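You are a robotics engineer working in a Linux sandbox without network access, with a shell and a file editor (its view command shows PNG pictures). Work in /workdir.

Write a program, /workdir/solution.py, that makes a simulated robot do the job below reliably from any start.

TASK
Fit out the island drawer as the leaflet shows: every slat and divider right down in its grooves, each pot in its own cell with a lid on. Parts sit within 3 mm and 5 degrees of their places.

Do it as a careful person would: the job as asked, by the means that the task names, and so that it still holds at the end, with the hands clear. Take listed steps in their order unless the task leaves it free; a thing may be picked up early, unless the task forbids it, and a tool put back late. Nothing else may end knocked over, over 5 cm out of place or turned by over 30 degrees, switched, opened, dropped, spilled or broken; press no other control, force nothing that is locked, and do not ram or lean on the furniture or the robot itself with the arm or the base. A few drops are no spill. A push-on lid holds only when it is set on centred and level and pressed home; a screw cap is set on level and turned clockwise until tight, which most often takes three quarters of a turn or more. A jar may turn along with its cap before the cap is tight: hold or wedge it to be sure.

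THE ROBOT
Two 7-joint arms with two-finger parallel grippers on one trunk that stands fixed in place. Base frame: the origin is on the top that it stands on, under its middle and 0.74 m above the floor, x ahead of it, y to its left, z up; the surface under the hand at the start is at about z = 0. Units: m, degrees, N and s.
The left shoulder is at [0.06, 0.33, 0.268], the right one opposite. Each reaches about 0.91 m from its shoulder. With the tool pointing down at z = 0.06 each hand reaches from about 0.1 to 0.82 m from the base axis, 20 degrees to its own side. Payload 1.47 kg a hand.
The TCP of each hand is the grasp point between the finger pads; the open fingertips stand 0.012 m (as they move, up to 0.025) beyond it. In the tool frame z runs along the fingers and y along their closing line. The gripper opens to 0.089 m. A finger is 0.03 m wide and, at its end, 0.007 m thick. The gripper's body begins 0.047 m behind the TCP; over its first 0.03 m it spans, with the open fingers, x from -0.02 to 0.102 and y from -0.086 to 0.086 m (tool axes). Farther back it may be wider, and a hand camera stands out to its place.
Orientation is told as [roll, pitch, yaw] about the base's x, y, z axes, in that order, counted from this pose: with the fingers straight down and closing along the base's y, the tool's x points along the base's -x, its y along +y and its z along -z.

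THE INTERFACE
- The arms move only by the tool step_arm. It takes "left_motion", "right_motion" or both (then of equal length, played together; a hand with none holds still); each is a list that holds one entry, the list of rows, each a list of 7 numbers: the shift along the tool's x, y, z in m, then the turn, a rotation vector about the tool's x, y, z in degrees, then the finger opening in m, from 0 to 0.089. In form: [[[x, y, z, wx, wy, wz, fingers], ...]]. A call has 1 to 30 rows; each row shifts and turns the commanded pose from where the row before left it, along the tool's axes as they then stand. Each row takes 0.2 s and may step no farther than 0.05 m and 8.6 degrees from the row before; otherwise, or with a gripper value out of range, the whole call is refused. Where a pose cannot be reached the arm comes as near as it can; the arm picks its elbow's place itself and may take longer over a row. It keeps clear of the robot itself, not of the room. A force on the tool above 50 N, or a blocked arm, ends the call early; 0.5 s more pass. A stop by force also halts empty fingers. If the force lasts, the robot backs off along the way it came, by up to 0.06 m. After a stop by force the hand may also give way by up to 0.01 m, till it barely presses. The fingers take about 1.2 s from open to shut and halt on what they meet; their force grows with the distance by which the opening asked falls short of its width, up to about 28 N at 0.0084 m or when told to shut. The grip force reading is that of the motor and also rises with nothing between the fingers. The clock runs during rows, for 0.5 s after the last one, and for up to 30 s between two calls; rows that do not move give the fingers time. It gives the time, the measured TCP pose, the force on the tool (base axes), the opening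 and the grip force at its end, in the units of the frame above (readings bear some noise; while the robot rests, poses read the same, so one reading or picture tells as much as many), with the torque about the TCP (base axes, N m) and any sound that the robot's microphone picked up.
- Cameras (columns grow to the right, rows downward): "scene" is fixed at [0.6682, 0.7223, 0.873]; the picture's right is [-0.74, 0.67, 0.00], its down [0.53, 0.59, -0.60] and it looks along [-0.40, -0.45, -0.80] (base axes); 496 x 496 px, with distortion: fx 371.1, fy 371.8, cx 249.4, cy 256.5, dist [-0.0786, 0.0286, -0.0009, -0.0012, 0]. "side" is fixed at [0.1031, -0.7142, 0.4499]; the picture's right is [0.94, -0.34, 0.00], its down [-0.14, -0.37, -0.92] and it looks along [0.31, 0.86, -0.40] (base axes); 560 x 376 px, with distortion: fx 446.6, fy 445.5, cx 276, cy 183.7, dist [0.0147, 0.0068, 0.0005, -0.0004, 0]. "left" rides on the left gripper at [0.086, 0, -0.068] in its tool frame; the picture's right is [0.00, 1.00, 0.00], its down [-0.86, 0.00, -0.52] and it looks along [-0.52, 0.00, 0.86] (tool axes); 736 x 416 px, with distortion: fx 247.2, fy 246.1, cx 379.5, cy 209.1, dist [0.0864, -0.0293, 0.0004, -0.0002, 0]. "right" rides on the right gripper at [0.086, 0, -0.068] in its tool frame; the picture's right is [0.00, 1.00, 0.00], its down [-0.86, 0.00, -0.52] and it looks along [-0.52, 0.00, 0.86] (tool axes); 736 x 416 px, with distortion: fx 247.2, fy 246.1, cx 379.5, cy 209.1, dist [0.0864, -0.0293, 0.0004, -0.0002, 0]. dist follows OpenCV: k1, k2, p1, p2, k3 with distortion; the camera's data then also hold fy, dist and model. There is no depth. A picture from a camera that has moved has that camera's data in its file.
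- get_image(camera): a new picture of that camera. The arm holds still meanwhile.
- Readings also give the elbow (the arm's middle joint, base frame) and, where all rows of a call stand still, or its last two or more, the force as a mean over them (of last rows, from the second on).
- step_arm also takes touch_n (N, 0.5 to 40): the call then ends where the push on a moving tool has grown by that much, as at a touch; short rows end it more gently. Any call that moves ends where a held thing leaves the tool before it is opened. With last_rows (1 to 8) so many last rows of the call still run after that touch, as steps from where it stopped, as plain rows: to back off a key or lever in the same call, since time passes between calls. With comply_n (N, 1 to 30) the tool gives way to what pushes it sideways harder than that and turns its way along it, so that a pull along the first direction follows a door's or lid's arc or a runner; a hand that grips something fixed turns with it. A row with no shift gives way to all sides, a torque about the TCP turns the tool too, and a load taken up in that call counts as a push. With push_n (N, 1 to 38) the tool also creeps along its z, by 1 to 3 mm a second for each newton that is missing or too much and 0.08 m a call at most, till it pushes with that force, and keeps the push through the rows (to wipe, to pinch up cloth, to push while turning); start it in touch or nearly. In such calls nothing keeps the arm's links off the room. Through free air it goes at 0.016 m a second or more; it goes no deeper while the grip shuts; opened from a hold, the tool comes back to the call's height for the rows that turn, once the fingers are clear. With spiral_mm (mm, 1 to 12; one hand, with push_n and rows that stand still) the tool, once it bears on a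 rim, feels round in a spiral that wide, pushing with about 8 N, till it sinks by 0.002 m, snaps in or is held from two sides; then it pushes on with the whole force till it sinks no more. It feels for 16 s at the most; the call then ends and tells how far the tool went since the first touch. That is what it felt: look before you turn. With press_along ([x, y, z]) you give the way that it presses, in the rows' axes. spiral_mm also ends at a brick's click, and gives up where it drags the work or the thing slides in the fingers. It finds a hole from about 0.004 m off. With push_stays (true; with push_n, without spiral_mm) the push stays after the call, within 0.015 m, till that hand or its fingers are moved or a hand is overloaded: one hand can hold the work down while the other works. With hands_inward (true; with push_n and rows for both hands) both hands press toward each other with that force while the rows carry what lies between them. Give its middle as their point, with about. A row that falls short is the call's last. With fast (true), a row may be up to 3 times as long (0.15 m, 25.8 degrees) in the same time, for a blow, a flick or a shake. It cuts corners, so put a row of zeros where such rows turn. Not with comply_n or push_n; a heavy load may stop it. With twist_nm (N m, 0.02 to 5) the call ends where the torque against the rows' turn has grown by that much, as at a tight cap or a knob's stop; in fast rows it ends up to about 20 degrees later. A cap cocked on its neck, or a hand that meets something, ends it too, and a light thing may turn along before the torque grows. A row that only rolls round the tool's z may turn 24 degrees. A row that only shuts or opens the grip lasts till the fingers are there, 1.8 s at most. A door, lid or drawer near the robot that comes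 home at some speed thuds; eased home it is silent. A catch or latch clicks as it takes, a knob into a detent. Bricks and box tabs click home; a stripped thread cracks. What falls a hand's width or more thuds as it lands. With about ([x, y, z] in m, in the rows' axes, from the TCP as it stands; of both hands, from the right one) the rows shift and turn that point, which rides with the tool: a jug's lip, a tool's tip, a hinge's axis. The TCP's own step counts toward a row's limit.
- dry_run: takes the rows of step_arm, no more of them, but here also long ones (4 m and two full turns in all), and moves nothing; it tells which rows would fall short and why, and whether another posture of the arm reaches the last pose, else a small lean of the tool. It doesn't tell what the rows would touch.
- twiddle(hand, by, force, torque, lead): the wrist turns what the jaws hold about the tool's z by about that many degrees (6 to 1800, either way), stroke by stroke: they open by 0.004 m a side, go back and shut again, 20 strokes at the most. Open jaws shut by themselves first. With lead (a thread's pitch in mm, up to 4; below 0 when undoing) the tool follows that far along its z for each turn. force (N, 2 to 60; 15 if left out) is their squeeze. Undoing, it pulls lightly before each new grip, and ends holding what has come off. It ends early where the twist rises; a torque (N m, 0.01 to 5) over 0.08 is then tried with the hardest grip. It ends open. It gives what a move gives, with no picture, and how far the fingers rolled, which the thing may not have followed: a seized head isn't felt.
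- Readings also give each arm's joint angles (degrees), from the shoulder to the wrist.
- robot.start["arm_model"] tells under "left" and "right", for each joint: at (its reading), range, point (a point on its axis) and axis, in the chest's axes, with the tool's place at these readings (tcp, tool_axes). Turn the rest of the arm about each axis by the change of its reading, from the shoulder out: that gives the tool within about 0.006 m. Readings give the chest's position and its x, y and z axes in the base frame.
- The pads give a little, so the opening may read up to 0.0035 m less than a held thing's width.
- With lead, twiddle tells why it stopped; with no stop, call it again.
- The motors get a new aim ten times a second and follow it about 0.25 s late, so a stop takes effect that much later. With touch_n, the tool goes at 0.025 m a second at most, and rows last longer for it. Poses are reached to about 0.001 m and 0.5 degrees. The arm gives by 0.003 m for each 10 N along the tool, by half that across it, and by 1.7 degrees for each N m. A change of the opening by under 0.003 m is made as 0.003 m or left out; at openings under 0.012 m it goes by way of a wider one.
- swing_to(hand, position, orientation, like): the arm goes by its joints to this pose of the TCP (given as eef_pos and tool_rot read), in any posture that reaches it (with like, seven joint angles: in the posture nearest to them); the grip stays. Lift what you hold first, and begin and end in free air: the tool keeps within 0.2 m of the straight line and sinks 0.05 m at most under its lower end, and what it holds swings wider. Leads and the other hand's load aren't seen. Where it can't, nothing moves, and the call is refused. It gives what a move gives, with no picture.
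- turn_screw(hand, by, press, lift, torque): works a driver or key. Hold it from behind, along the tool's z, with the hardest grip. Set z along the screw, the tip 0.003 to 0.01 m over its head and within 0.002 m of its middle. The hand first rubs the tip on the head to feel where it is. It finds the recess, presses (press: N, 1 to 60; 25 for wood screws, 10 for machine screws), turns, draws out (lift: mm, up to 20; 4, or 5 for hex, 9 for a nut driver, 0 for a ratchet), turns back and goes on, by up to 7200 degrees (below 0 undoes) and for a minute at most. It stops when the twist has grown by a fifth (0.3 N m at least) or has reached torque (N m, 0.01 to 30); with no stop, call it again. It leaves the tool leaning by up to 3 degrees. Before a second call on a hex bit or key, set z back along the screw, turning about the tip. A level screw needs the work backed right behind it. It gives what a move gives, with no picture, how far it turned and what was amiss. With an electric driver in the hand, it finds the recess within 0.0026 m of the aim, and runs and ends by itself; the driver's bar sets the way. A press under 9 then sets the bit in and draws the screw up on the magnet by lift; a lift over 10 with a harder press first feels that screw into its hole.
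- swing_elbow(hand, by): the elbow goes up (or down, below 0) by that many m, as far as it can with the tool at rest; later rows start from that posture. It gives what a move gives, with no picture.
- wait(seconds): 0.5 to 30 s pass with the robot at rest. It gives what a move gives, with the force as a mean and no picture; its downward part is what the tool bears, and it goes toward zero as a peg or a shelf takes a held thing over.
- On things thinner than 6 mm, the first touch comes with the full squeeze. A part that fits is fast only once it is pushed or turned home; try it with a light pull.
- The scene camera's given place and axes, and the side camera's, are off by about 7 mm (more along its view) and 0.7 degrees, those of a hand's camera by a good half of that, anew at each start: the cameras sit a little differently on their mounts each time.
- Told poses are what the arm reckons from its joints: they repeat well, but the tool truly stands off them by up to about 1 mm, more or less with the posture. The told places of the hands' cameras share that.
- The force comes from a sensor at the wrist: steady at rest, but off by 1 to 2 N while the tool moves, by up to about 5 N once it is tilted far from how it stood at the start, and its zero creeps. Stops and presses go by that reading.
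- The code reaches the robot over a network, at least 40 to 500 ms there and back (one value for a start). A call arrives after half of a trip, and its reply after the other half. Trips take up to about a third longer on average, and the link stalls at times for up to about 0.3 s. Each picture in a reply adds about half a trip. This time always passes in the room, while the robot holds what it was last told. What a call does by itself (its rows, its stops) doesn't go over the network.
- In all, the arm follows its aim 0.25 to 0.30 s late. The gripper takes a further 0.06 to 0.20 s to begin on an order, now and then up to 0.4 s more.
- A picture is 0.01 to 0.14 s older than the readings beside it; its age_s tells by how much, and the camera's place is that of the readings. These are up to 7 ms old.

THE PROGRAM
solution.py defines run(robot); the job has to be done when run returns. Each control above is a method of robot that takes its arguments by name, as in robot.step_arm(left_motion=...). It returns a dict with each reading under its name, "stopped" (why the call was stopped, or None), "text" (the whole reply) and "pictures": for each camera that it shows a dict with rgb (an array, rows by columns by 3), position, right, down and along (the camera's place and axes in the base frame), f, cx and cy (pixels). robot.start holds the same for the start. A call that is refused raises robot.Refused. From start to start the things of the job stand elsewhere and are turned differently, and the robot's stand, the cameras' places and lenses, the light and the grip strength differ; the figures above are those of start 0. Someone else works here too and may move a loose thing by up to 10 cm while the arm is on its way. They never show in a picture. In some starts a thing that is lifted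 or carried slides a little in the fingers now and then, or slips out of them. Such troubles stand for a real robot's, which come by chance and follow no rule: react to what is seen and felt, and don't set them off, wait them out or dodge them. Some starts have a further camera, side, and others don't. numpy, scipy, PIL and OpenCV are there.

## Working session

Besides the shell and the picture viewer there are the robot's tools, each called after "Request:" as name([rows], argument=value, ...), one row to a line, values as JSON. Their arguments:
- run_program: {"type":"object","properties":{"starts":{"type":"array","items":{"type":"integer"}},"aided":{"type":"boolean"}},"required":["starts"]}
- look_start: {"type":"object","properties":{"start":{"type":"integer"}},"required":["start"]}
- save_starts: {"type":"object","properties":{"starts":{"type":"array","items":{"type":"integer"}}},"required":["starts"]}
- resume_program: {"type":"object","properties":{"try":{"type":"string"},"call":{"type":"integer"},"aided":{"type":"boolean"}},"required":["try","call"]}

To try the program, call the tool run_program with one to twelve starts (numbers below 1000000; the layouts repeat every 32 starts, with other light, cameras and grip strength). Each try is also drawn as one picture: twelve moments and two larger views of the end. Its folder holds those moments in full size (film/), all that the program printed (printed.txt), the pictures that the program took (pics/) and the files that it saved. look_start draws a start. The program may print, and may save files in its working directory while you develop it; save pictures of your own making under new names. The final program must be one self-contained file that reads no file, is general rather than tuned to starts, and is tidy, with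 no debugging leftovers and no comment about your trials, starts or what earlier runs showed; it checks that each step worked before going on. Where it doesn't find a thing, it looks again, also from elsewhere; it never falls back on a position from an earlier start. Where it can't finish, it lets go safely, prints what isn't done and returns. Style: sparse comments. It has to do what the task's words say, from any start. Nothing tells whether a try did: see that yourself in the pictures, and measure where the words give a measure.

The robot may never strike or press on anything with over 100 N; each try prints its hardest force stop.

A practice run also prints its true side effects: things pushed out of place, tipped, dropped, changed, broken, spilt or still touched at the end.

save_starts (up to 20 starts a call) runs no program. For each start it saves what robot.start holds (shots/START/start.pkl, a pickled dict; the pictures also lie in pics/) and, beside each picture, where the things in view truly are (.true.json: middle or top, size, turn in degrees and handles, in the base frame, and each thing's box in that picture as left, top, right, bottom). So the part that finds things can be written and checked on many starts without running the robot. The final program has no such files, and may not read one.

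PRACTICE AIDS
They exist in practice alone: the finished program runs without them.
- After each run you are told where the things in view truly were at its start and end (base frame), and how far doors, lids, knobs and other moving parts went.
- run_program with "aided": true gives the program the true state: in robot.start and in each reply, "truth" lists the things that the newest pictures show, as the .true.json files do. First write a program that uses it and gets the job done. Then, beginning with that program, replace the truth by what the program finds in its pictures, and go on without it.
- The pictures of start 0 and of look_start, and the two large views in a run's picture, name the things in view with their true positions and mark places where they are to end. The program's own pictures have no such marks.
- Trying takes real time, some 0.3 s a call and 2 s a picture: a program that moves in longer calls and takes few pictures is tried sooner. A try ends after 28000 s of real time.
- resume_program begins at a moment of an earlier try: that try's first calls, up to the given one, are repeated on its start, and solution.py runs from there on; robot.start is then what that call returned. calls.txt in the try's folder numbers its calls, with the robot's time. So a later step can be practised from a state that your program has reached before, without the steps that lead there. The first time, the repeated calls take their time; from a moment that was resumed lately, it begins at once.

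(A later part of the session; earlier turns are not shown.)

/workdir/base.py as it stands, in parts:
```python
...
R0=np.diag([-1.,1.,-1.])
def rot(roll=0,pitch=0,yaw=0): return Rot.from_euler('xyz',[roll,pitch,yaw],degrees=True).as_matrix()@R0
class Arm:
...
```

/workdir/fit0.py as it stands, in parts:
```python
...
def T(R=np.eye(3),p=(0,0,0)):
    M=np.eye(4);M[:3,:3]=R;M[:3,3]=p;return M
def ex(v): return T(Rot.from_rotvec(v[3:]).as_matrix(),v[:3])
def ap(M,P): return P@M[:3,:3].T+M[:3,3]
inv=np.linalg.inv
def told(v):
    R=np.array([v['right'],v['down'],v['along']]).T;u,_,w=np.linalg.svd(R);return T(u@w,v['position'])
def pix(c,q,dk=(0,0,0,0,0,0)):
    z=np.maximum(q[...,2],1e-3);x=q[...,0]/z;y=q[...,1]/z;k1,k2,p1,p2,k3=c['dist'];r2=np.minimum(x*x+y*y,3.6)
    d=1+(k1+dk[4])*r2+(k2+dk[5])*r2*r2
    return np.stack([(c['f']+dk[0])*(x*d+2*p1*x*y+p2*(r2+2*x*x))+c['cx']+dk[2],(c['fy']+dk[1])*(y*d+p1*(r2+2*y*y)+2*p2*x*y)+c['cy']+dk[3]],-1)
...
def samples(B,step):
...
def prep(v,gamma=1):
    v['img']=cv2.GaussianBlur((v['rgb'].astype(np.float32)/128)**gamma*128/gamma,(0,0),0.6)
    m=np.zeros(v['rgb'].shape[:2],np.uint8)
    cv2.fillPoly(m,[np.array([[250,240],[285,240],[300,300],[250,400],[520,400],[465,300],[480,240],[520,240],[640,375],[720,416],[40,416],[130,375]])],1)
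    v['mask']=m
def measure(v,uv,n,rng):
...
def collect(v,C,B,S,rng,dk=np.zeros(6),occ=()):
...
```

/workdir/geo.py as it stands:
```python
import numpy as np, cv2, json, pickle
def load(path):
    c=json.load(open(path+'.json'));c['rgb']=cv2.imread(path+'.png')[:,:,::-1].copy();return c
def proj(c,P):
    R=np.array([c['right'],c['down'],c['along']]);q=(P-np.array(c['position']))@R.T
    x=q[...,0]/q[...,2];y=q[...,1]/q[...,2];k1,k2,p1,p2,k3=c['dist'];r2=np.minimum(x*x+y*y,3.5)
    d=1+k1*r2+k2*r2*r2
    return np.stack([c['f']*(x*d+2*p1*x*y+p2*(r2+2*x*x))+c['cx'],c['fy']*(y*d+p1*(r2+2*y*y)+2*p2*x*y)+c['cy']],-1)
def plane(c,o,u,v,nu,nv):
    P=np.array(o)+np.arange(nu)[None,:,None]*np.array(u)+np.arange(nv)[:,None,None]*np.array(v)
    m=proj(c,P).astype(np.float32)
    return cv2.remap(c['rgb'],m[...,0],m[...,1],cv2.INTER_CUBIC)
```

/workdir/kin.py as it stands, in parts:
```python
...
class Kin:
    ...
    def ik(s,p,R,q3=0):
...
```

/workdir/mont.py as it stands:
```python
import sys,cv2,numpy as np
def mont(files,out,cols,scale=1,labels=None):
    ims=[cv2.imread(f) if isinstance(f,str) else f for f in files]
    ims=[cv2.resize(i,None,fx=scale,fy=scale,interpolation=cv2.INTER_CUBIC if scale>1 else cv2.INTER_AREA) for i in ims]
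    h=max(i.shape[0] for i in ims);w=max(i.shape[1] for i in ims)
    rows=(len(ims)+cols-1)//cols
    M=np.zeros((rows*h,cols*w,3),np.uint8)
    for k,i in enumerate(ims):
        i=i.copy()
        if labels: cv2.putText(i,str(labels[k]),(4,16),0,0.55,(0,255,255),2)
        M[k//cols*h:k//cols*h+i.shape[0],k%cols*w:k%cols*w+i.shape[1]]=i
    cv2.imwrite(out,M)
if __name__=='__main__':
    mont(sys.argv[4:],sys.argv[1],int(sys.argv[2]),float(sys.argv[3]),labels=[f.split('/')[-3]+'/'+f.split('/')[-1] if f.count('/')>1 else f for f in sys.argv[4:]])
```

Request:
run_program(starts=[1], aided=true)

```text
start 1: the program ran to its end; ended at 158 s after 107 calls; force stops 0; side effects: none; picture: runs/005_start1/film.png
truly, at the start (base frame, m): cross slat middle [0.332, 0.577, 0.025], turned 0.0 degrees; grooved slat middle [0.33, 0.485, 0.025], turned 0.0 degrees; grooved slat middle [0.33, 0.531, 0.025], turned -180.0 degrees; grooved slat middle [0.33, 0.623, 0.025], turned 0.0 degrees; walnut divider middle [0.21, 0.015, 0.024], turned 0.0 degrees; walnut divider middle [0.21, -0.027, 0.024], turned 0.0 degrees; walnut divider middle [0.21, -0.069, 0.024], turned 0.0 degrees; walnut divider middle [0.21, -0.111, 0.024], turned 0.0 degrees; walnut divider middle [0.21, -0.153, 0.024], turned 0.0 degrees; blue spice pot middle [0.471, -0.095, 0.027], turned -56.0 degrees; oak pot lid middle [0.289, -0.218, 0.013], turned 111.0 degrees; white spice pot middle [0.299, 0.012, 0.027], turned -63.0 degrees; oak pot lid middle [0.491, -0.217, 0.013], turned 57.0 degrees; red spice pot middle [0.407, -0.004, 0.027], turned -69.0 degrees; oak pot lid middle [0.491, 0.005, 0.013], turned -15.0 degrees; yellow spice pot middle [0.326, -0.068, 0.027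], turned -87.0 degrees
truly, at the end (base frame, m): cross slat middle [0.332, 0.577, 0.025], turned 0.0 degrees; grooved slat middle [0.33, 0.485, 0.025], turned 0.0 degrees; grooved slat middle [0.33, 0.531, 0.025], turned -180.0 degrees; grooved slat middle [0.33, 0.623, 0.025], turned 0.0 degrees; walnut divider middle [0.21, 0.015, 0.024], turned 0.0 degrees; walnut divider middle [0.21, -0.027, 0.024], turned 0.0 degrees; walnut divider middle [0.21, -0.069, 0.024], turned 0.0 degrees; walnut divider middle [0.21, -0.111, 0.024], turned 0.0 degrees; walnut divider middle [0.21, -0.153, 0.024], turned 0.0 degrees; blue spice pot middle [0.471, -0.095, 0.027], turned -56.0 degrees; oak pot lid middle [0.289, -0.218, 0.013], turned 111.0 degrees; white spice pot middle [0.299, 0.012, 0.027], turned -63.0 degrees; oak pot lid middle [0.491, -0.217, 0.013], turned 57.0 degrees; red spice pot middle [0.407, -0.004, 0.027], turned -69.0 degrees; oak pot lid middle [0.491, 0.005, 0.013], turned -15.0 degrees; yellow spice pot middle [0.326, -0.068, 0.027], turned -87.0 degrees
0000000e+00  1.54220336e+02
 -4.97696967e-03  5.06978380e+01  1.47642390e+01] 26.77966353780053
swing [0.2 0.4 0.3] [0.1, -0.1, -179.9] [13.9, -24.9, 0.7, 154.1, 0.5, 50.8, 14.3] 129.6 None 99.27804636955261
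ik [ 7.14947978e+01  2.29206903e+00  0.00000000e+00  1.37136279e+02
 -3.33010718e-03  4.05702986e+01  7.14971994e+01] 43.86372106527272
swing [-0.4 -0.6  0.2] [0.0, 0.0, 180.0] [64.2, 2.4, 7.4, 137.0, -0.4, 40.6, 71.8] 132.2 None 101.5758605003357
ik [ 6.69578390e+01  4.42475287e-02  0.00000000e+00  1.39852946e+02
 -3.58028384e-03  4.01014202e+01  1.56960490e+02] 18.039510141629634
swing [ 0.1 -0.  -0.4] [-0.1, 0.0, -90.1] [61.0, 0.1, 5.9, 139.9, 0.1, 40.1, 156.7] 135.4 None 104.12553238868713
ik [ 7.01915039e+01  1.05894382e+01  0.00000000e+00  1.26371398e+02
 -2.47104911e-03  4.30378187e+01 -1.98069463e+01] 54.62860215206283
swing [ 0.1 -0.4  0.2] [-0.2, 0.0, 89.9] [65.3, 10.7, 5.0, 126.3, -1.6, 43.1, -18.7] 140.3 None 107.87376189231873
ik [ 5.92947240e+01  1.02558287e+01  0.00000000e+00  1.26825428e+02
 -2.51087851e-03  4.29173957e+01 -3.07036890e+01] 54.17457233565908
swing [-0.1  0.3  0.1] [-0.1, 0.0, 90.0] [57.7, 10.2, 1.6, 127.0, -0.5, 42.8, -30.4] 142.1 None 109.71812272071838
ik [ 54.00330733   3.92969379   0.         133.77170962 -13.45593375
  37.14440501  64.38244098] 47.22829038348001
swing [ 0.3  0.1 -0.5] [0.0, 9.8, -179.9] [60.8, 4.1, -6.9, 133.7, -12.4, 37.1, 63.7] 145.4 None 112.36449909210205
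ik [ 61.33156336   2.50485218   0.         113.04678704 -21.10289812
  56.39289823  71.84808937] 67.95321296394545
swing [0.1 0.5 0.1] [-0.1, 19.7, -179.8] [64.0, 2.6, -2.8, 112.8, -20.6, 56.7, 71.5] 147.3 None 114.30206990242004
ik [ 6.51431844e+01  3.47910715e+01  0.00000000e+00  9.31908569e+01
 -3.19125033e-04  5.20166896e+01  6.51431179e+01] 83.2089284765223
swing [-0.5 -0.8 -0.6] [-0.1, 0.0, -179.9] [64.5, 35.0, 0.8, 93.0, -0.6, 52.1, 65.6] 149.5 None 116.35728406906128
ik [ 1.65249647e+01 -3.25990471e+01  0.00000000e+00  1.59963755e+02
 -5.30943355e-03  5.26339384e+01  1.06528540e+02] 21.036244692632113
swing [-0.2  0.5  0.2] [0.0, -0.1, -89.9] [17.4, -32.7, -1.1, 160.0, -0.6, 52.7, 107.0] 152.5 None 118.87313842773438
ik None -9
left [0.232 0.373 0.08 ] err [-0.1 -0.5 -0.4] [0.1, -0.1, -90.0] [17.3, -70.4, -49.5, 181.2, -49.7, 69.5, 108.2] [ 0.7  0.1 -0.2] 154.7 []
  w [ 0.1 -0.1 -0.2] [0.0, 0.0, -90.0] [ 0.7  0.  -0.3] [0.02, 0.11, -0.01] 156.2 121.3
  w [ 0.1 -0.1 -0.2] [0.0, 0.0, -90.0] [ 0.7  0.4 -0.2] [-0.04, 0.11, 0.0] 157.5 122.2
```

```bash
cd /workdir && head -105 runs/005_start1/printed.txt | grep -v '^right_\|^ik' | cut -c1-190
```

```text
right [ 0.35 -0.45  0.3 ] err [-0.4 -1.5  0.3] [0.0, 0.1, -90.2] [-2.9, -33.9, -15.3, 134.5, -8.5, 78.6, -103.7] [ 0.1 -0.2  0.1] 3.1 []
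 -5.33977962e-03  5.26402846e+01  1.65274137e+01] 21.02480514852326
swing [-0.4 -0.2 -0.2] [-0.2, 0.0, 179.8] [16.1, -32.6, 0.7, 160.0, 0.2, 52.6, 16.3] 6.9 None 4.511014223098755
  w [-0.2 -0.2 -0.2] [-0.2, 0.0, 179.9] [ 0.   0.1 -0.3] [-0.02, 0.01, 0.0] 8.2 5.8
  w [-0.2 -0.2 -0.2] [-0.2, 0.0, 179.9] [ 0.1  0.1 -0.3] [-0.02, 0.01, 0.0] 9.6 6.5
  w [-0.2 -0.2 -0.2] [-0.2, 0.0, 179.9] [-0.1  0.  -0.5] [0.01, -0.01, 0.0] 11.0 7.3
  w [-0.2 -0.2 -0.1] [-0.2, 0.0, 179.9] [ 0.   0.3 -0.5] [-0.04, 0.01, 0.0] 12.4 8.2
  w [-0.2 -0.2 -0.1] [-0.2, 0.0, 179.9] [ 0.   0.2 -0.5] [-0.02, 0.01, 0.0] 13.7 9.3
  w [-0.2 -0.2 -0.2] [-0.2, 0.0, 179.9] [ 0.   0.  -0.4] [0.0, 0.0, 0.0] 15.0 10.1
left [0.33 0.25 0.09] err [-0.2  0.6 -0.6] [-0.2, -0.1, 179.9] [15.8, -23.0, 0.8, 164.9, 0.2, 38.3, 16.2] [-0.1  0.  -0.3] 16.2 []
  w [-0.1  0.6 -0.2] [-0.2, 0.0, 179.9] [ 0.1  0.  -0.2] [-0.01, 0.03, -0.01] 17.6 11.8
  w [-0.1  0.6 -0.2] [-0.2, 0.0, 179.9] [ 0.  -0.1 -0.2] [0.02, 0.01, 0.0] 19.0 12.9
  w [-0.1  0.6 -0.2] [-0.2, 0.0, 179.9] [-0.1  0.2 -0.2] [-0.03, -0.01, 0.0] 20.4 13.6
  w [-0.1  0.6 -0.2] [-0.2, 0.0, 179.9] [-0.1  0.   0.1] [0.01, -0.02, 0.0] 21.8 14.4
  w [-0.1  0.6 -0.2] [-0.2, 0.0, 179.9] [-0.2  0.  -0.2] [0.01, -0.03, 0.0] 23.0 15.0
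  w [-0.1  0.6 -0.2] [-0.2, 0.0, 179.9] [ 0.  -0.1 -0.1] [0.02, 0.01, 0.0] 24.4 16.1
[0.4166 0.2506 0.1571] [-0.0024 -1.     -0.0034] [-0.5176  0.0042 -0.8556] 16.938310861587524
[0.4166 0.2506 0.1571] [-0.0024 -1.     -0.0034] [-0.5176  0.0042 -0.8556] 17.77491331100464
[0.4166 0.2506 0.1571] [-0.0024 -1.     -0.0034] [-0.5176  0.0042 -0.8556] 18.550302028656006
left [0.33   0.2503 0.09  ] err [-0.1  0.3 -0.2] [-0.2, 0.0, 179.9] [15.8, -23.2, 0.8, 165.0, 0.2, 38.2, 16.3] [0.  0.1 0.1] 26.8 []
left [0.33   0.2506 0.09  ] err [-0.1 -0.  -0.2] [-0.2, 0.0, 179.9] [15.8, -23.2, 0.8, 165.0, 0.2, 38.2, 16.3] [0.  0.2 0. ] 27.8 []
left [0.33   0.2509 0.09  ] err [-0.1 -0.3 -0.2] [-0.2, 0.0, 179.9] [15.8, -23.2, 0.8, 165.0, 0.2, 38.2, 16.3] [0. 0. 0.] 28.9 []
left [0.33   0.2512 0.09  ] err [-0.1 -0.6 -0.2] [-0.2, 0.0, 179.9] [15.8, -23.2, 0.8, 165.0, 0.2, 38.2, 16.3] [ 0.   0.2 -0.2] 29.9 []
left [0.33   0.2515 0.09  ] err [-0.5  0.1 -0.3] [-0.2, 0.0, 179.9] [15.7, -23.4, 0.7, 165.1, 0.2, 38.3, 16.1] [ 0.2  0.  -0.1] 31.0 []
left [0.3303 0.2515 0.09  ] err [ 0.1  0.5 -0.1] [-0.2, 0.0, 179.9] [15.6, -23.2, 0.7, 165.0, 0.1, 38.2, 16.0] [ 0.1 -0.3  0.1] 32.1 []
left [0.3306 0.2515 0.09  ] err [-0.3  0.5 -0.1] [-0.2, 0.0, 179.9] [15.6, -23.2, 0.7, 165.0, 0.1, 38.2, 16.0] [-0.1  0.   0.1] 33.1 []
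left [0.3309 0.2515 0.09  ] err [-0.  -0.5 -0.2] [-0.2, 0.0, 179.9] [15.7, -23.0, 0.8, 164.9, 0.2, 38.2, 16.2] [0.  0.1 0.1] 34.1 []
left [0.3312 0.2515 0.09  ] err [-0.4 -0.4 -0.2] [-0.2, 0.0, 179.9] [15.7, -23.0, 0.8, 164.9, 0.2, 38.2, 16.1] [0.2 0.1 0.1] 35.2 []
left [0.3315 0.2515 0.09  ] err [0.2 0.3 0. ] [-0.2, 0.0, 179.9] [15.6, -22.8, 0.7, 164.7, 0.1, 38.1, 16.0] [ 0.2  0.2 -0.1] 36.2 []
left [0.3315 0.2515 0.09  ] err [ 0.1  0.3 -0.1] [-0.2, 0.0, 179.9] [15.6, -22.8, 0.7, 164.8, 0.1, 38.1, 16.0] [0.5 0.2 0. ] 37.3 []
left [0.3315 0.2515 0.09  ] err [ 0.1  0.3 -0.1] [-0.2, 0.0, 179.9] [15.6, -22.8, 0.7, 164.8, 0.1, 38.1, 16.0] [ 0.3  0.1 -0.2] 38.3 []
left [0.3315 0.2515 0.09  ] err [ 0.1  0.3 -0.1] [-0.2, 0.0, -179.6] [15.5, -22.8, 0.8, 164.8, 0.2, 38.1, 16.5] [0.1 0.1 0. ] 39.4 []
left [0.3315 0.2515 0.09  ] err [ 0.1  0.3 -0.1] [-0.2, 0.0, -179.6] [15.5, -22.8, 0.8, 164.8, 0.2, 38.1, 16.5] [ 0.1  0.3 -0.1] 40.5 []
left [0.3315 0.2515 0.09  ] err [ 0.1  0.3 -0.1] [-0.2, 0.0, -179.6] [15.5, -22.8, 0.8, 164.8, 0.2, 38.1, 16.5] [ 0.3 -0.1 -0.2] 41.5 []
left [0.3315 0.2515 0.09  ] err [ 0.1  0.3 -0.1] [-0.2, 0.0, -179.6] [15.5, -22.8, 0.8, 164.8, 0.2, 38.1, 16.5] [0.2 0.2 0. ] 42.6 []
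left [0.3315 0.2515 0.09  ] err [ 0.1  0.3 -0.1] [-0.2, 0.0, -179.6] [15.5, -22.8, 0.8, 164.8, 0.2, 38.1, 16.5] [ 0.   0.  -0.2] 43.6 []
left [0.3315 0.2515 0.09  ] err [ 0.1  0.3 -0.1] [-0.2, 0.0, -179.6] [15.5, -22.8, 0.8, 164.8, 0.2, 38.1, 16.5] [ 0.2  0.  -0.2] 44.7 []
left [0.3315 0.2515 0.09  ] err [ 0.1  0.3 -0.1] [-0.2, 0.0, -179.6] [15.5, -22.8, 0.8, 164.8, 0.2, 38.1, 16.5] [ 0.   0.1 -0.3] 45.8 []
left [0.3315 0.2515 0.09  ] err [ 0.1  0.3 -0.1] [-0.2, 0.0, 179.9] [15.6, -22.8, 0.7, 164.8, 0.1, 38.1, 16.0] [-0.1  0.   0.1] 46.9 []
32.59064173698425
left [0.33  0.25  0.045] err [-0.6 -0.1  0.1] [-0.2, 0.0, 179.9] [15.6, -13.1, 1.1, 167.0, 0.2, 26.2, 16.5] [ 0.3  0.  -0.1] 48.8 []
STOP stopped in row 13 (left hand): the force on the tool changed by as much as was asked; the commanded pose now lies on the row's line, as far along as the tool got
left [0.33  0.25  0.015] err [-0.2 -0.5  7.8] [-0.1, 0.0, 179.9] [15.5, -7.0, 1.3, 167.1, 0.1, 19.9, 16.5] [-0.2  0.3  0.8] 52.9 []
0.0889 [0.3298 0.2495 0.0228] stopped in row 13 (left hand): the force on the tool changed by as much as was asked; the commanded pose now lies on the row's line, as far along as the tool go
  w [-0.2 -0.5  7.8] [-0.1, 0.0, 179.9] [0.2 0.2 0.2] [-0.04, 0.01, 0.0] 54.2 38.3
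  w [-0.2 -0.5  7.8] [-0.1, 0.0, 179.9] [0.3 0.1 0.3] [-0.02, 0.02, 0.0] 55.5 39.4
left [0.33  0.25  0.045] err [-0.3  0.5 -0.3] [-0.2, 0.1, 179.9] [15.4, -13.1, 1.2, 167.0, 0.2, 26.1, 16.3] [ 0.2  0.2 -0.5] 56.6 []
left [0.33  0.25  0.045] err [ 0.   0.4 -0.4] [-0.2, 0.0, 179.9] [15.4, -12.9, 1.2, 166.9, 0.2, 26.1, 16.3] [ 0.3  0.1 -0.2] 58.9 []
STOP stopped in row 9 (left hand): the force on the tool changed by as much as was asked; the commanded pose now lies on the row's line, as far along as the tool got
left [0.33  0.25  0.015] err [ 0.5  0.1 17.6] [-0.1, 0.0, 179.9] [15.3, -9.6, 1.2, 167.0, 0.2, 22.7, 16.3] [-0.1  0.8  1.1] 61.9 []
0.054 [0.3305 0.2501 0.0326] stopped in row 9 (left hand): the force on the tool changed by as much as was asked; the commanded pose now lies on the row's line, as far along as the tool got
  w [ 0.5  0.  17.6] [-0.2, 0.0, 179.9] [0.2 0.6 0.5] [-0.08, 0.05, 0.0] 63.2 45.4
  w [ 0.5  0.  17.6] [-0.2, 0.0, 179.9] [0.1 0.4 0.5] [-0.04, 0.04, 0.0] 64.5 46.4
left [0.33  0.25  0.045] err [-1.1  0.6 -0.2] [-0.2, 0.0, 179.9] [15.4, -13.2, 1.3, 167.1, 0.3, 26.1, 16.3] [ 0.  -0.2 -0.1] 65.6 []
left [0.33  0.25  0.045] err [-0.8  0.5  0. ] [-0.2, 0.0, 179.9] [15.4, -13.2, 1.3, 167.1, 0.3, 26.1, 16.3] [ 0.3 -0.3 -0.4] 67.6 []
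STOP stopped in row 7 (left hand): the force on the tool changed by as much as was asked; the commanded pose now lies on the row's line, as far along as the tool got
left [0.33  0.25  0.015] err [-0.5  0.5 20.3] [-0.2, 0.0, 179.9] [15.3, -10.6, 1.3, 167.1, 0.2, 23.5, 16.3] [ 0.  -0.1 -0.4] 70.2 []
0.03 [0.3295 0.2505 0.0353] stopped in row 7 (left hand): the force on the tool changed by as much as was asked; the commanded pose now lies on the row's line, as far along as the tool got
  w [-0.4  0.5 20.2] [-0.2, 0.0, 179.9] [ 0.1  0.2 -0.1] [-0.03, 0.05, 0.0] 71.5 52.2
  w [-0.4  0.4 20.2] [-0.2, 0.0, 179.9] [ 0.1  0.  -0.2] [0.01, 0.04, -0.01] 72.8 53.1
left [0.33  0.25  0.045] err [-0.4  0.   0.5] [-0.2, 0.1, 179.9] [15.4, -13.2, 1.4, 166.9, 0.3, 26.2, 16.4] [ 0.3 -0.2 -0.4] 73.9 []
left [0.33  0.25  0.045] err [-0.3  0.   0.3] [-0.2, 0.0, 179.9] [15.4, -13.1, 1.4, 166.9, 0.3, 26.2, 16.4] [ 0.3 -0.2 -0.4] 75.9 []
STOP stopped in row 7 (left hand): the force on the tool changed by as much as was asked; the commanded pose now lies on the row's line, as far along as the tool got
left [0.33  0.25  0.015] err [ 0.1 -0.2 20.5] [-0.2, 0.0, 179.9] [15.3, -10.5, 1.5, 167.0, 0.3, 23.5, 16.4] [ 0.1 -0.1  0.3] 78.6 []
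0.0122 [0.3301 0.2498 0.0355] stopped in row 7 (left hand): the force on the tool changed by as much as was asked; the commanded pose now lies on the row's line, as far along as the tool got
  w [ 0.  -0.2 20.5] [-0.2, 0.0, 179.9] [0.1 0.3 0. ] [-0.04, 0.02, 0.0] 80.0 59.1
  w [ 0.  -0.2 20.5] [-0.2, 0.0, 179.9] [ 0.   0.2 -0.1] [-0.03, 0.02, 0.0] 81.3 60.3
left [0.33  0.25  0.045] err [-0.7 -0.1 -0.2] [-0.2, 0.0, 179.9] [15.3, -13.1, 1.5, 167.0, 0.3, 26.1, 16.3] [ 0.1 -0.2 -0.4] 82.3 []
left [0.33  0.25  0.045] err [-0.6 -0.1 -0.3] [-0.2, 0.0, 179.9] [15.3, -13.0, 1.5, 167.0, 0.3, 26.0, 16.3] [ 0.  -0.3 -0.3] 84.3 []
STOP stopped in row 7 (left hand): the force on the tool changed by as much as was asked; the commanded pose now lies on the row's line, as far along as the tool got
left [0.33  0.25  0.015] err [ 0.8 -0.1 20.2] [-0.2, 0.0, 179.9] [15.2, -10.3, 1.5, 167.0, 0.2, 23.4, 16.3] [0.6 0.1 0.4] 86.9 []
0.0061 [0.3308 0.2499 0.0352] stopped in row 7 (left hand): the force on the tool changed by as much as was asked; the commanded pose now lies on the row's line, as far along as the tool got
  w [ 0.7 -0.1 20.2] [-0.2, 0.0, 179.9] [0.2 0.1 0.2] [-0.02, 0.02, 0.0] 88.3 66.1
  w [ 0.7 -0.1 20.2] [-0.2, 0.0, 179.9] [ 0.2 -0.1  0. ] [0.02, 0.04, 0.0] 89.5 67.1
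left [0.33  0.25  0.045] err [-0.7  0.5  0.5] [-0.2, 0.1, 179.9] [15.2, -13.2, 1.5, 167.0, 0.3, 26.2, 16.2] [0.4 0.  0.1] 90.7 []
clock: 86.9
left_eef_pos: [0.3308, 0.2499, 0.0352]
left_tool_rot: [-0.2, 0.0, 179.9]
left_ft_force: [0.6, 0.1, 0.4]
left_ft_torque: [-0.02, 0.05, 0.0]
left_finger_gap: 0.0061
left_finger_force: 0.1
left_joint angles: [15.2, -10.3, 1.5, 167.0, 0.2, 23.4, 16.3]
left_elbow: [0.0592, 0.329, 0.566]
left joints allow a turn about the tool's z of: [240.0, -170.0]
chest position: [0.0, -0.0, 0.2679]
chest axes: [[1.0, 0.0, 0.0], [0.0, 1.0, 0.0], [0.0, 0.0, 1.0]]
stopped in row 7 (left hand): the force on the tool changed by as much as was asked; the commanded pose now lies on the row's line, as far along as the tool got
left [0.33 0.25 0.15] err [-0.9  0.5  0.1] [-0.2, 0.1, 179.9] [15.2, -32.9, 1.5, 160.2, 0.7, 52.7, 15.9] [ 0.4  0.1 -0.1] 92.7 []
  38.09643774 -87.13674555] 13.135185073465104
swing [ 0.1  0.3 -0. ] [-0.2, 30.9, 179.7] [-57.2, -36.5, 2.3, 167.6, 44.8, 39.0, -88.5] 95.7 None 71.42523193359375
 -4.18931979e-03  4.51171859e+01 -3.58813533e+01] 36.306074067872224
swing [0.8 0.4 0.1] [-0.1, -0.1, 179.9] [-37.4, -9.6, 1.6, 144.5, 0.2, 45.2, -36.0] 98.3 None 73.55716562271118
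```

```bash
cd /workdir && python3 -c "
from geo import *;from mont import *
V=pickle.load(open('runs/005_start1/views.pkl','rb'));print(len(V))
ks=(3,7,8,15,16,len(V)-3)
mont([V[k]['rgb'][:,60:680,::-1] for k in ks],'tmp/m.png',2,1.4,labels=ks)
for v in V: print(v['position'],end=' ')
"
```

```text
22
[0.4158 0.2499 0.1123] [0.4165 0.2505 0.112 ] [0.4158 0.2505 0.1123] [0.4163 0.2497 0.1125] [0.4159 0.2497 0.1117] [0.3313 0.5501 0.2599] [0.4511 0.5504 0.1992] [0.3804 0.5002 0.159 ] [0.3299 0.7208 0.1584] [0.3298 0.6005 0.1999] [0.3296 0.4201 0.1996] [0.2991 0.5499 0.169 ] [0.3304 0.2511 0.309 ] [0.3295 0.1297 0.2189] [0.451  0.2511 0.2192] [ 0.2806 -0.0701  0.169 ] [0.2203 0.041  0.1686] [ 0.2201 -0.2008  0.1694] [ 0.2997 -0.16    0.1692] [ 0.4209 -0.0297  0.1985] [ 0.421  -0.0994  0.3494] [ 0.4004 -0.2182  0.1486] 
```

View /workdir/tmp/m.png

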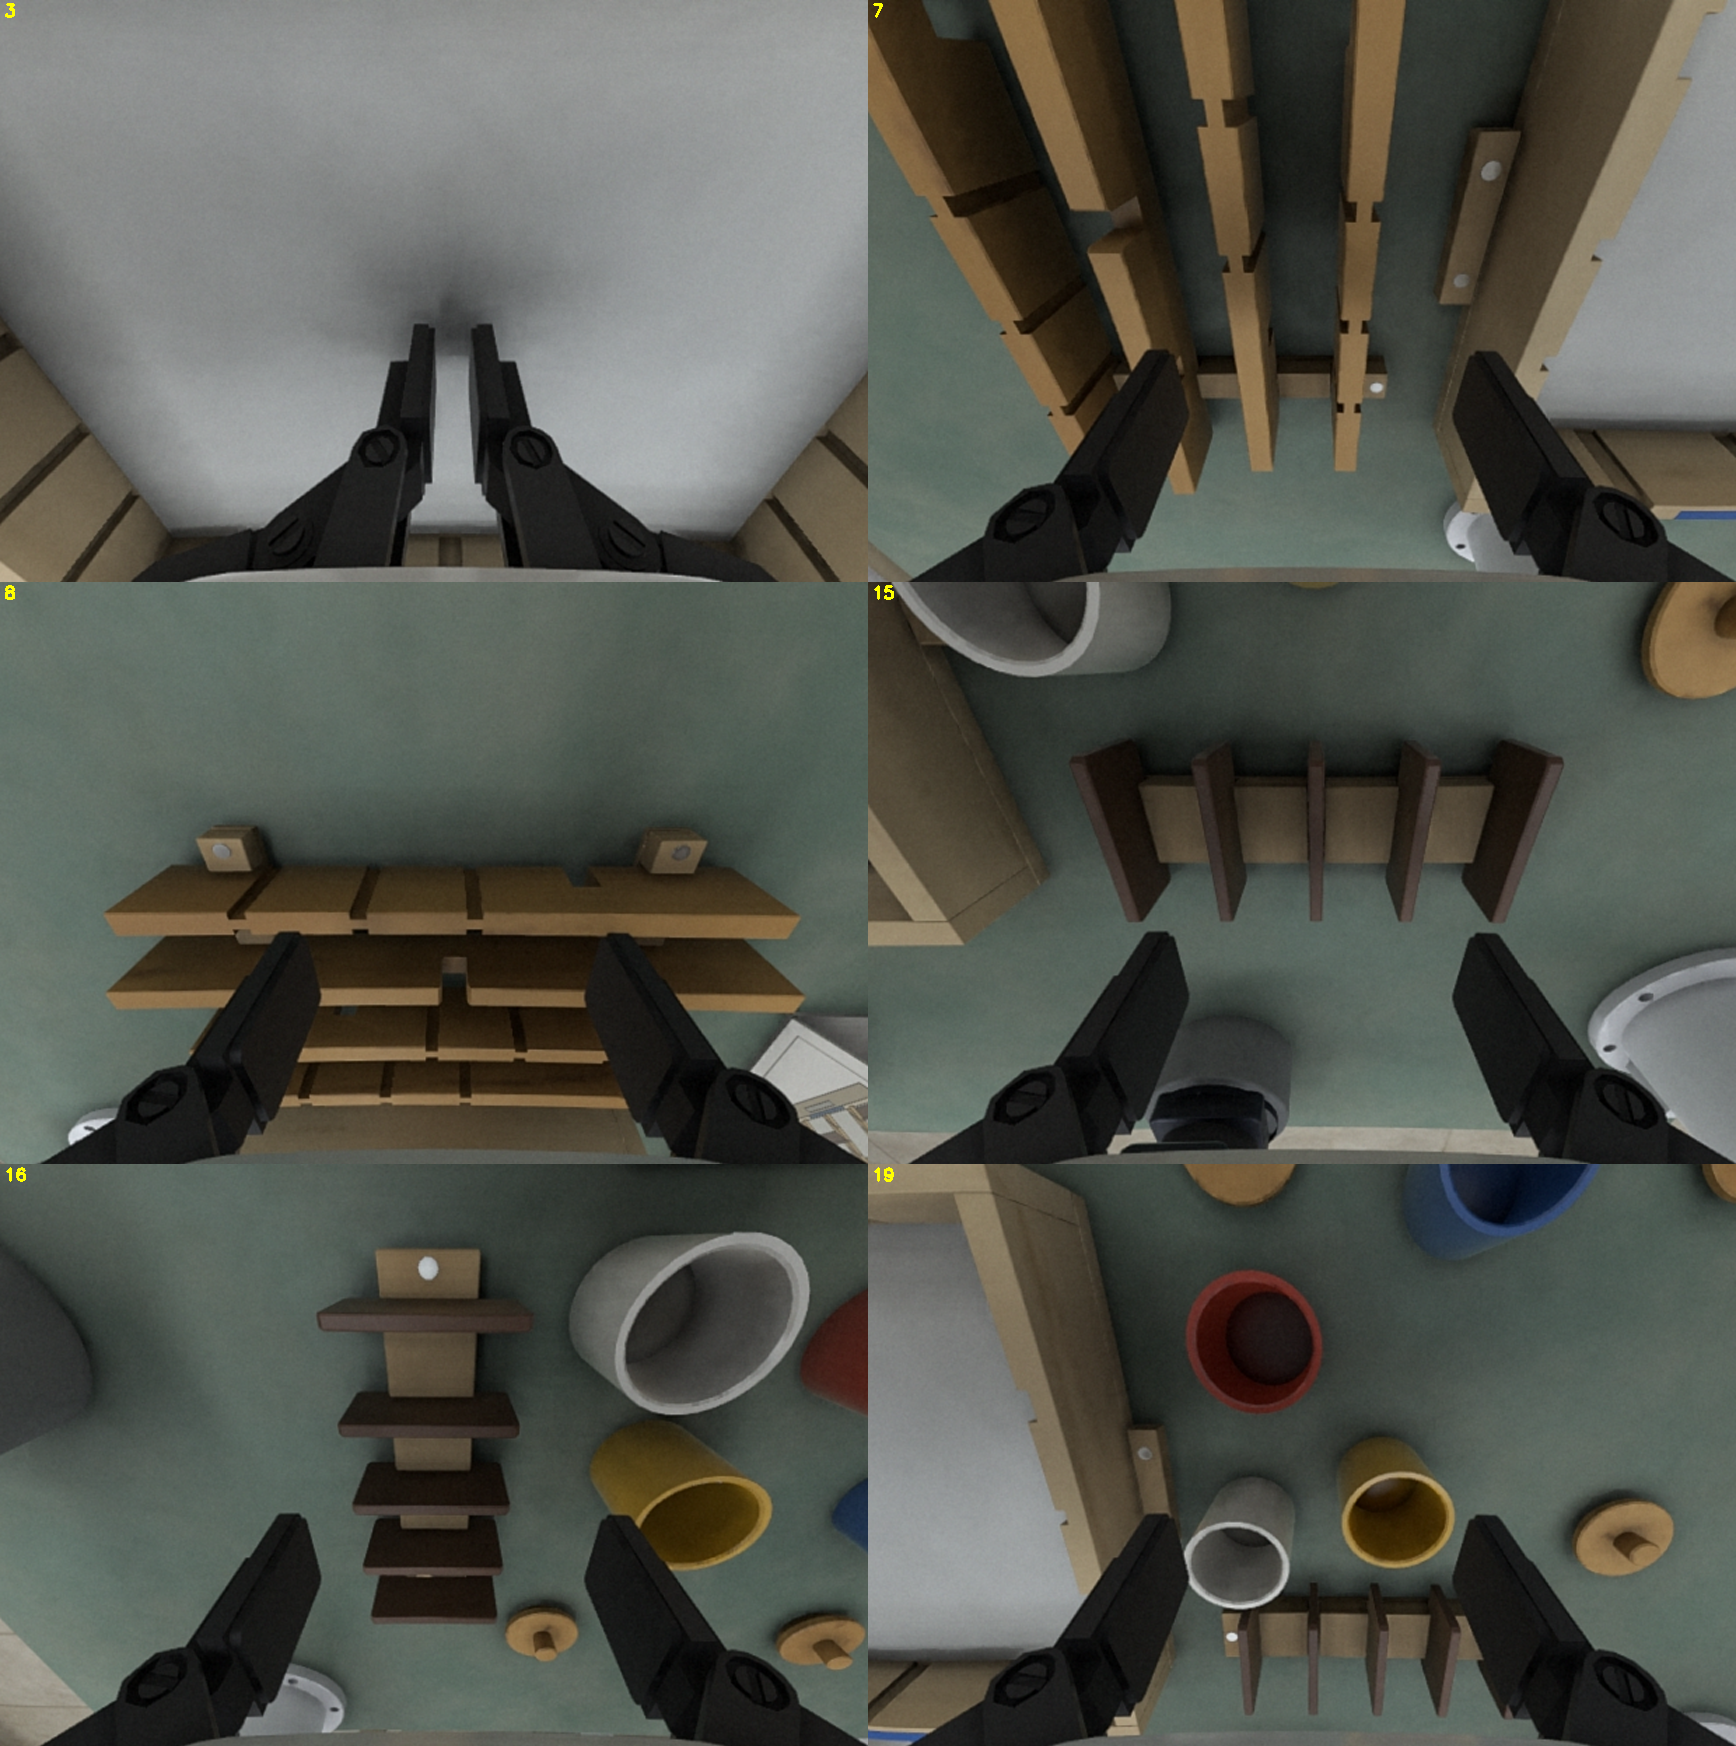

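```bash
cd /workdir && cat > fit2.py <<'E'
from fit0 import *
from mont import mont
np.set_printoptions(suppress=True,precision=2,linewidth=150)
V=pickle.load(open('runs/005_start1/views.pkl','rb'))
for v in V: prep(v,2.2)
HE=ex(np.r_[-1.69e-3,3.35e-3,-.47e-3,np.radians([-.12,-.08,-.22])]);dk=np.array([0,0,-.45,-.45,0,0])
def bar(L,t,h,cuts):
    B=[];e=-L/2
    for c,w,ht,z0,z1 in cuts:
        B+=[[[e,-t/2,0],[c-w/2,t/2,h]],[[c-w/2,-ht,z0],[c+w/2,ht,z1]]];e=c+w/2
    return np.array(B+[[[e,-t/2,0],[L/2,t/2,h]]])
gs=lambda p: bar(p['L'],p['t'],p['h'],[(p[k],p['dw'],p['web']/2,0,p['h']) for k in('d1','d2','d3')]+[(p['cx'],p['gw'],p['t']/2,p['nz'],p['h'])])
cs=lambda p: bar(p['L'],p['t'],p['h'],[(k*p['pitch'],p['gw'],p['t']/2,0,p['nz']) for k in(-1,0,1)])
ds=lambda p: bar(p['L'],p['t'],p['h'],[])
pg=dict(L=.277,t=.012,h=.042,d1=-.088,d2=-.039,d3=.01,dw=.0076,web=.005,cx=.063,gw=.0136,nz=.021)
pc=dict(L=.323,t=.012,h=.042,pitch=.082,gw=.0136,nz=.021)
pd=dict(L=.075,t=.006,h=.04)
O=[(gs,pg,[.33,.485,.004,0]),(gs,pg,[.33,.531,.004,np.pi]),(gs,pg,[.33,.623,.004,0]),(cs,pc,[.332,.577,.004,0])]+[(ds,pd,[.21,.015-.042*i,.004,0]) for i in range(5)]
W=lambda x: ex(np.r_[x[:3],0,0,x[3]])
for j,(f,p0,x0) in enumerate(O[:7]):
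    K=list(p0);x0=np.r_[x0,[p0[k] for k in K]];x=x0.copy();VV=V[5:12] if j<4 else V[15:19]
    for rng in(3,2,2,1.5,1.5):
        B=f(dict(zip(K,x[4:])));S=samples(B,.002)
        M=[collect(v,inv(W(x))@told(v)@HE,B,S,rng,dk,[(g(p),inv(W(y))@W(x)) for i,(g,p,y) in enumerate(O) if i!=j]) for v in VV]
        def res(x):
            B=f(dict(zip(K,x[4:])));P=B[S[0],0]+S[1]*(B[S[0],1]-B[S[0],0])
            return np.concatenate([((pix(v,ap(inv(told(v)@HE)@W(x),P[k]),dk)-m)*n).sum(1)*w for v,(k,m,n,w,_) in zip(VV,M)])
        pw=np.r_[np.full(4,1),np.full(len(K),1e5 if rng>2 else 100)]
        r=res(x);J=np.stack([(res(x+1e-6*e)-r)/1e-6 for e in np.eye(len(x))],1);d=0*x
        for it in range(10):
            w=1/(1+((r+J@d)/(rng*0.3))**2);d=-np.linalg.solve((J.T*w)@J+np.diag(pw**2),(J.T*w)@r+pw**2*(x-x0))
        x=x+d
    print(x[:3]*1e3,np.degrees(x[3]).round(2),{k:round(float(a*1e3),2) for k,a in zip(K,x[4:])})
def circ(x):
    a=np.linspace(0,2*np.pi,72,endpoint=False);return np.c_[x[0]+x[3]*np.cos(a),x[1]+x[3]*np.sin(a),0*a+x[2]]
ims={}
for x0,ks in (([.299,.012,.054,.027],(16,17,18,19)),([.299,.012,.054,.0235],(16,17,18,19)),([.326,-.068,.054,.027],(16,17,18,19)),([.326,-.068,.054,.0235],(16,17,18,19)),([.289,-.218,.026,.008],(16,17,19,20,21)),([.289,-.218,.01,.027],(16,17,19,20,21))):
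    x=np.array(x0)
    for rng in(4,3,2,2):
        M=[]
        for k in ks:
            Ci=inv(told(V[k])@HE);uv=pix(V[k],ap(Ci,circ(x)),dk);t=np.roll(uv,1,0)-np.roll(uv,-1,0);t/=np.linalg.norm(t,axis=1)[:,None];n=np.c_[-t[:,1],t[:,0]]
            off,st=measure(V[k],uv,n,rng);M.append((k,Ci,uv+off[:,None]*n,n,(st>4)*(uv[:,1]>3)))
        x=least_squares(lambda x:np.concatenate([((pix(V[k],ap(Ci,circ(x)),dk)-m)*n).sum(1)*w for k,Ci,m,n,w in M]),x,loss='cauchy',f_scale=.5).x
    print(x*1e3)
# finger outline, on the plane x=0.015 of the tool
from base import rot
Mt=T(np.array([[0,-.8557,-.5174],[1,0,0],[0,-.5174,.8557]]),[.0865,0,-.0672])@HE
for u,v in ((435,324),(416,324),(409,362),(391,362),(377,428),(350,448),(330,470),(260,522),(472,326),(492,324),(500,362),(516,362),(530,428),(560,448),(645,522),(432,482),(476,482)):
    q=cv2.undistortPoints(np.array([[[u/1.4+60,v/1.4]]]),np.array([[247.2,0,379.5],[0,246.1,209.1],[0,0,1]]),np.array(V[0]['dist']))[0,0];d=Mt[:3,:3]@[*q,1]
    print(((Mt[:3,3]+d*(.015-Mt[0,3])/d[0])*1e3)[1:].round(1),end=' ')
W4=pickle.load(open('runs/004_start1/views.pkl','rb'))
mont([W4[35]['rgb'][300:410,30:180,::-1],V[21]['rgb'][180:290,305:455,::-1],W4[0]['rgb'][235:385,585:720,::-1].transpose(1,0,2)[::-1]],'tmp/m.png',3,4)
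E
python3 fit2.py
```

```text
[329.85 485.47   7.83] -0.01 {'L': 277.4, 't': 11.38, 'h': 37.35, 'd1': -88.09, 'd2': -39.06, 'd3': 10.14, 'dw': 7.54, 'web': 4.97, 'cx': 63.02, 'gw': 13.59, 'nz': 17.58}
[329.79 531.52   6.63] 180.01 {'L': 277.15, 't': 11.33, 'h': 38.73, 'd1': -87.98, 'd2': -38.99, 'd3': 9.95, 'dw': 7.35, 'web': 4.87, 'cx': 60.85, 'gw': 10.84, 'nz': 38.19}
[329.85 623.59   5.97] 0.04 {'L': 277.23, 't': 11.66, 'h': 39.17, 'd1': -88.03, 'd2': -39.01, 'd3': 10.1, 'dw': 7.33, 'web': 4.87, 'cx': 63.02, 'gw': 13.29, 'nz': 18.86}
[331.72 577.57  -0.95] 0.03 {'L': 323.28, 't': 11.51, 'h': 46.13, 'pitch': 82.19, 'gw': 15.71, 'nz': 24.91}
[210.51  15.01   0.29] 0.18 {'L': 75.08, 't': 5.61, 'h': 43.38}
[210.39 -26.89   4.84] -0.02 {'L': 74.52, 't': 5.73, 'h': 38.57}
[210.43 -68.79   4.95] -0.08 {'L': 74.73, 't': 5.74, 'h': 38.59}
[299.25  12.37  53.82  26.85]
[299.08  12.41  52.99  23.44]
[326.29 -67.83  53.89  26.85]
[326.22 -67.83  52.88  23.53]
[ 288.63 -216.98   25.69    7.39]
[ 289.22 -217.44   11.17   26.59]
[-5.9 23.9] [-12.2  23.8] [-12.7   5.5] [-17.9   5.5] [-17.9 -16.4] [-22.8 -21.3] [-25.6 -26.2] [-35.1 -35.5] [ 6.4 22.8] [13.1 24. ] [13.4  5.7] [18.   5.8] [ 17.4 -16.2] [ 22.8 -21.1] [ 33.8 -35.2] [ -4.7 -28.8] [  4.1 -28.7] 
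```

View /workdir/tmp/m.png

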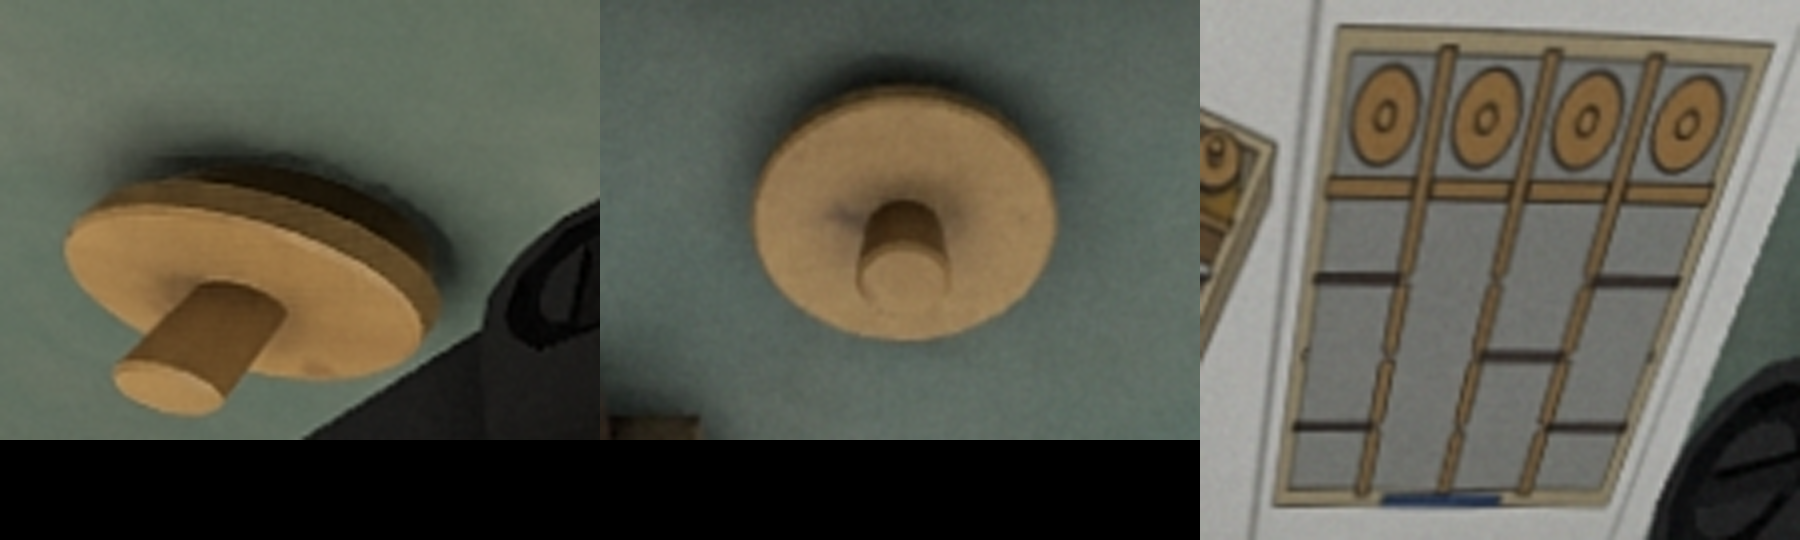

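```bash
cd /workdir && cat base.py kin.py > solution.py; cat >> solution.py <<'E'
def run(robot):
    A={s:Arm(robot,s) for s in('left','right')};K={s:Kin(robot.start,s) for s in A}
    log=[]
    def swing(s,p,R):
        q,m=K[s].ik(np.array(p),R)
        if m<1: print('no',s,p,q); return False
        o=robot.swing_to(hand=s,position=[float(a) for a in p],orientation=Rot.from_matrix(R@R0).as_euler('xyz',degrees=True).tolist(),like=q.tolist())
        if o['stopped']: print(o['stopped'])
        return True
    def view(s,tag,c,pitch,yaw):
        R=rot(0,pitch,yaw)
        if not swing(s,np.array(c)-R@np.array([0.086,0,-0.068]),R): return
        robot.wait(seconds=0.5)
        log.append(dict(robot.get_image(camera=s)['pictures'][s],side=s,tag=tag,gap=0.089))
    cx=[t for t in robot.start['truth'] if 'divider' in t['name']][0]['centre'][0]+0.11
    c=np.array([cx,0.25,0])
    for a in (([0.25,-0.05,0.33],15,-10),([0.33,0.02,0.33],15,-90),([0.5,-0.12,0.33],10,-180),([0.35,-0.28,0.33],15,-270)): view('right','survey',*a)
    for a in (([0.25,0.58,0.32],10,0),([0.35,0.64,0.33],20,-90),([0.50,0.54,0.32],5,-180),([0.35,0.42,0.33],15,-270)): view('left','survey',*a)
    view('left','cal',[0.35,0.22,0.33],28,-270)
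    view('left','cal',c+[0,-0.12,0.20],0,-270)
    view('left','cal',c+[0.13,0,0.22],0,-180)
    view('left','cal',c+[0,0.12,0.20],0,-90)
    view('left','cal',[0.35,0.28,0.33],28,-90)
    swing('left',[0.3,0.6,0.25],rot(0,0,-90))
    view('right','cal',c+[0,-0.14,0.20],0,-270)
    view('right','cal',c+[0.1,-0.1,0.24],5,-200)
    view('right','cal',c+[0,-0.03,0.3],28,-90)
    view('right','cal',c+[-0.1,-0.08,0.24],5,0)
    pickle.dump(dict(views=log,truth=robot.start['truth'],start=robot.start['pictures']),open('views.pkl','wb'))
E
```

```text
(no output)
```

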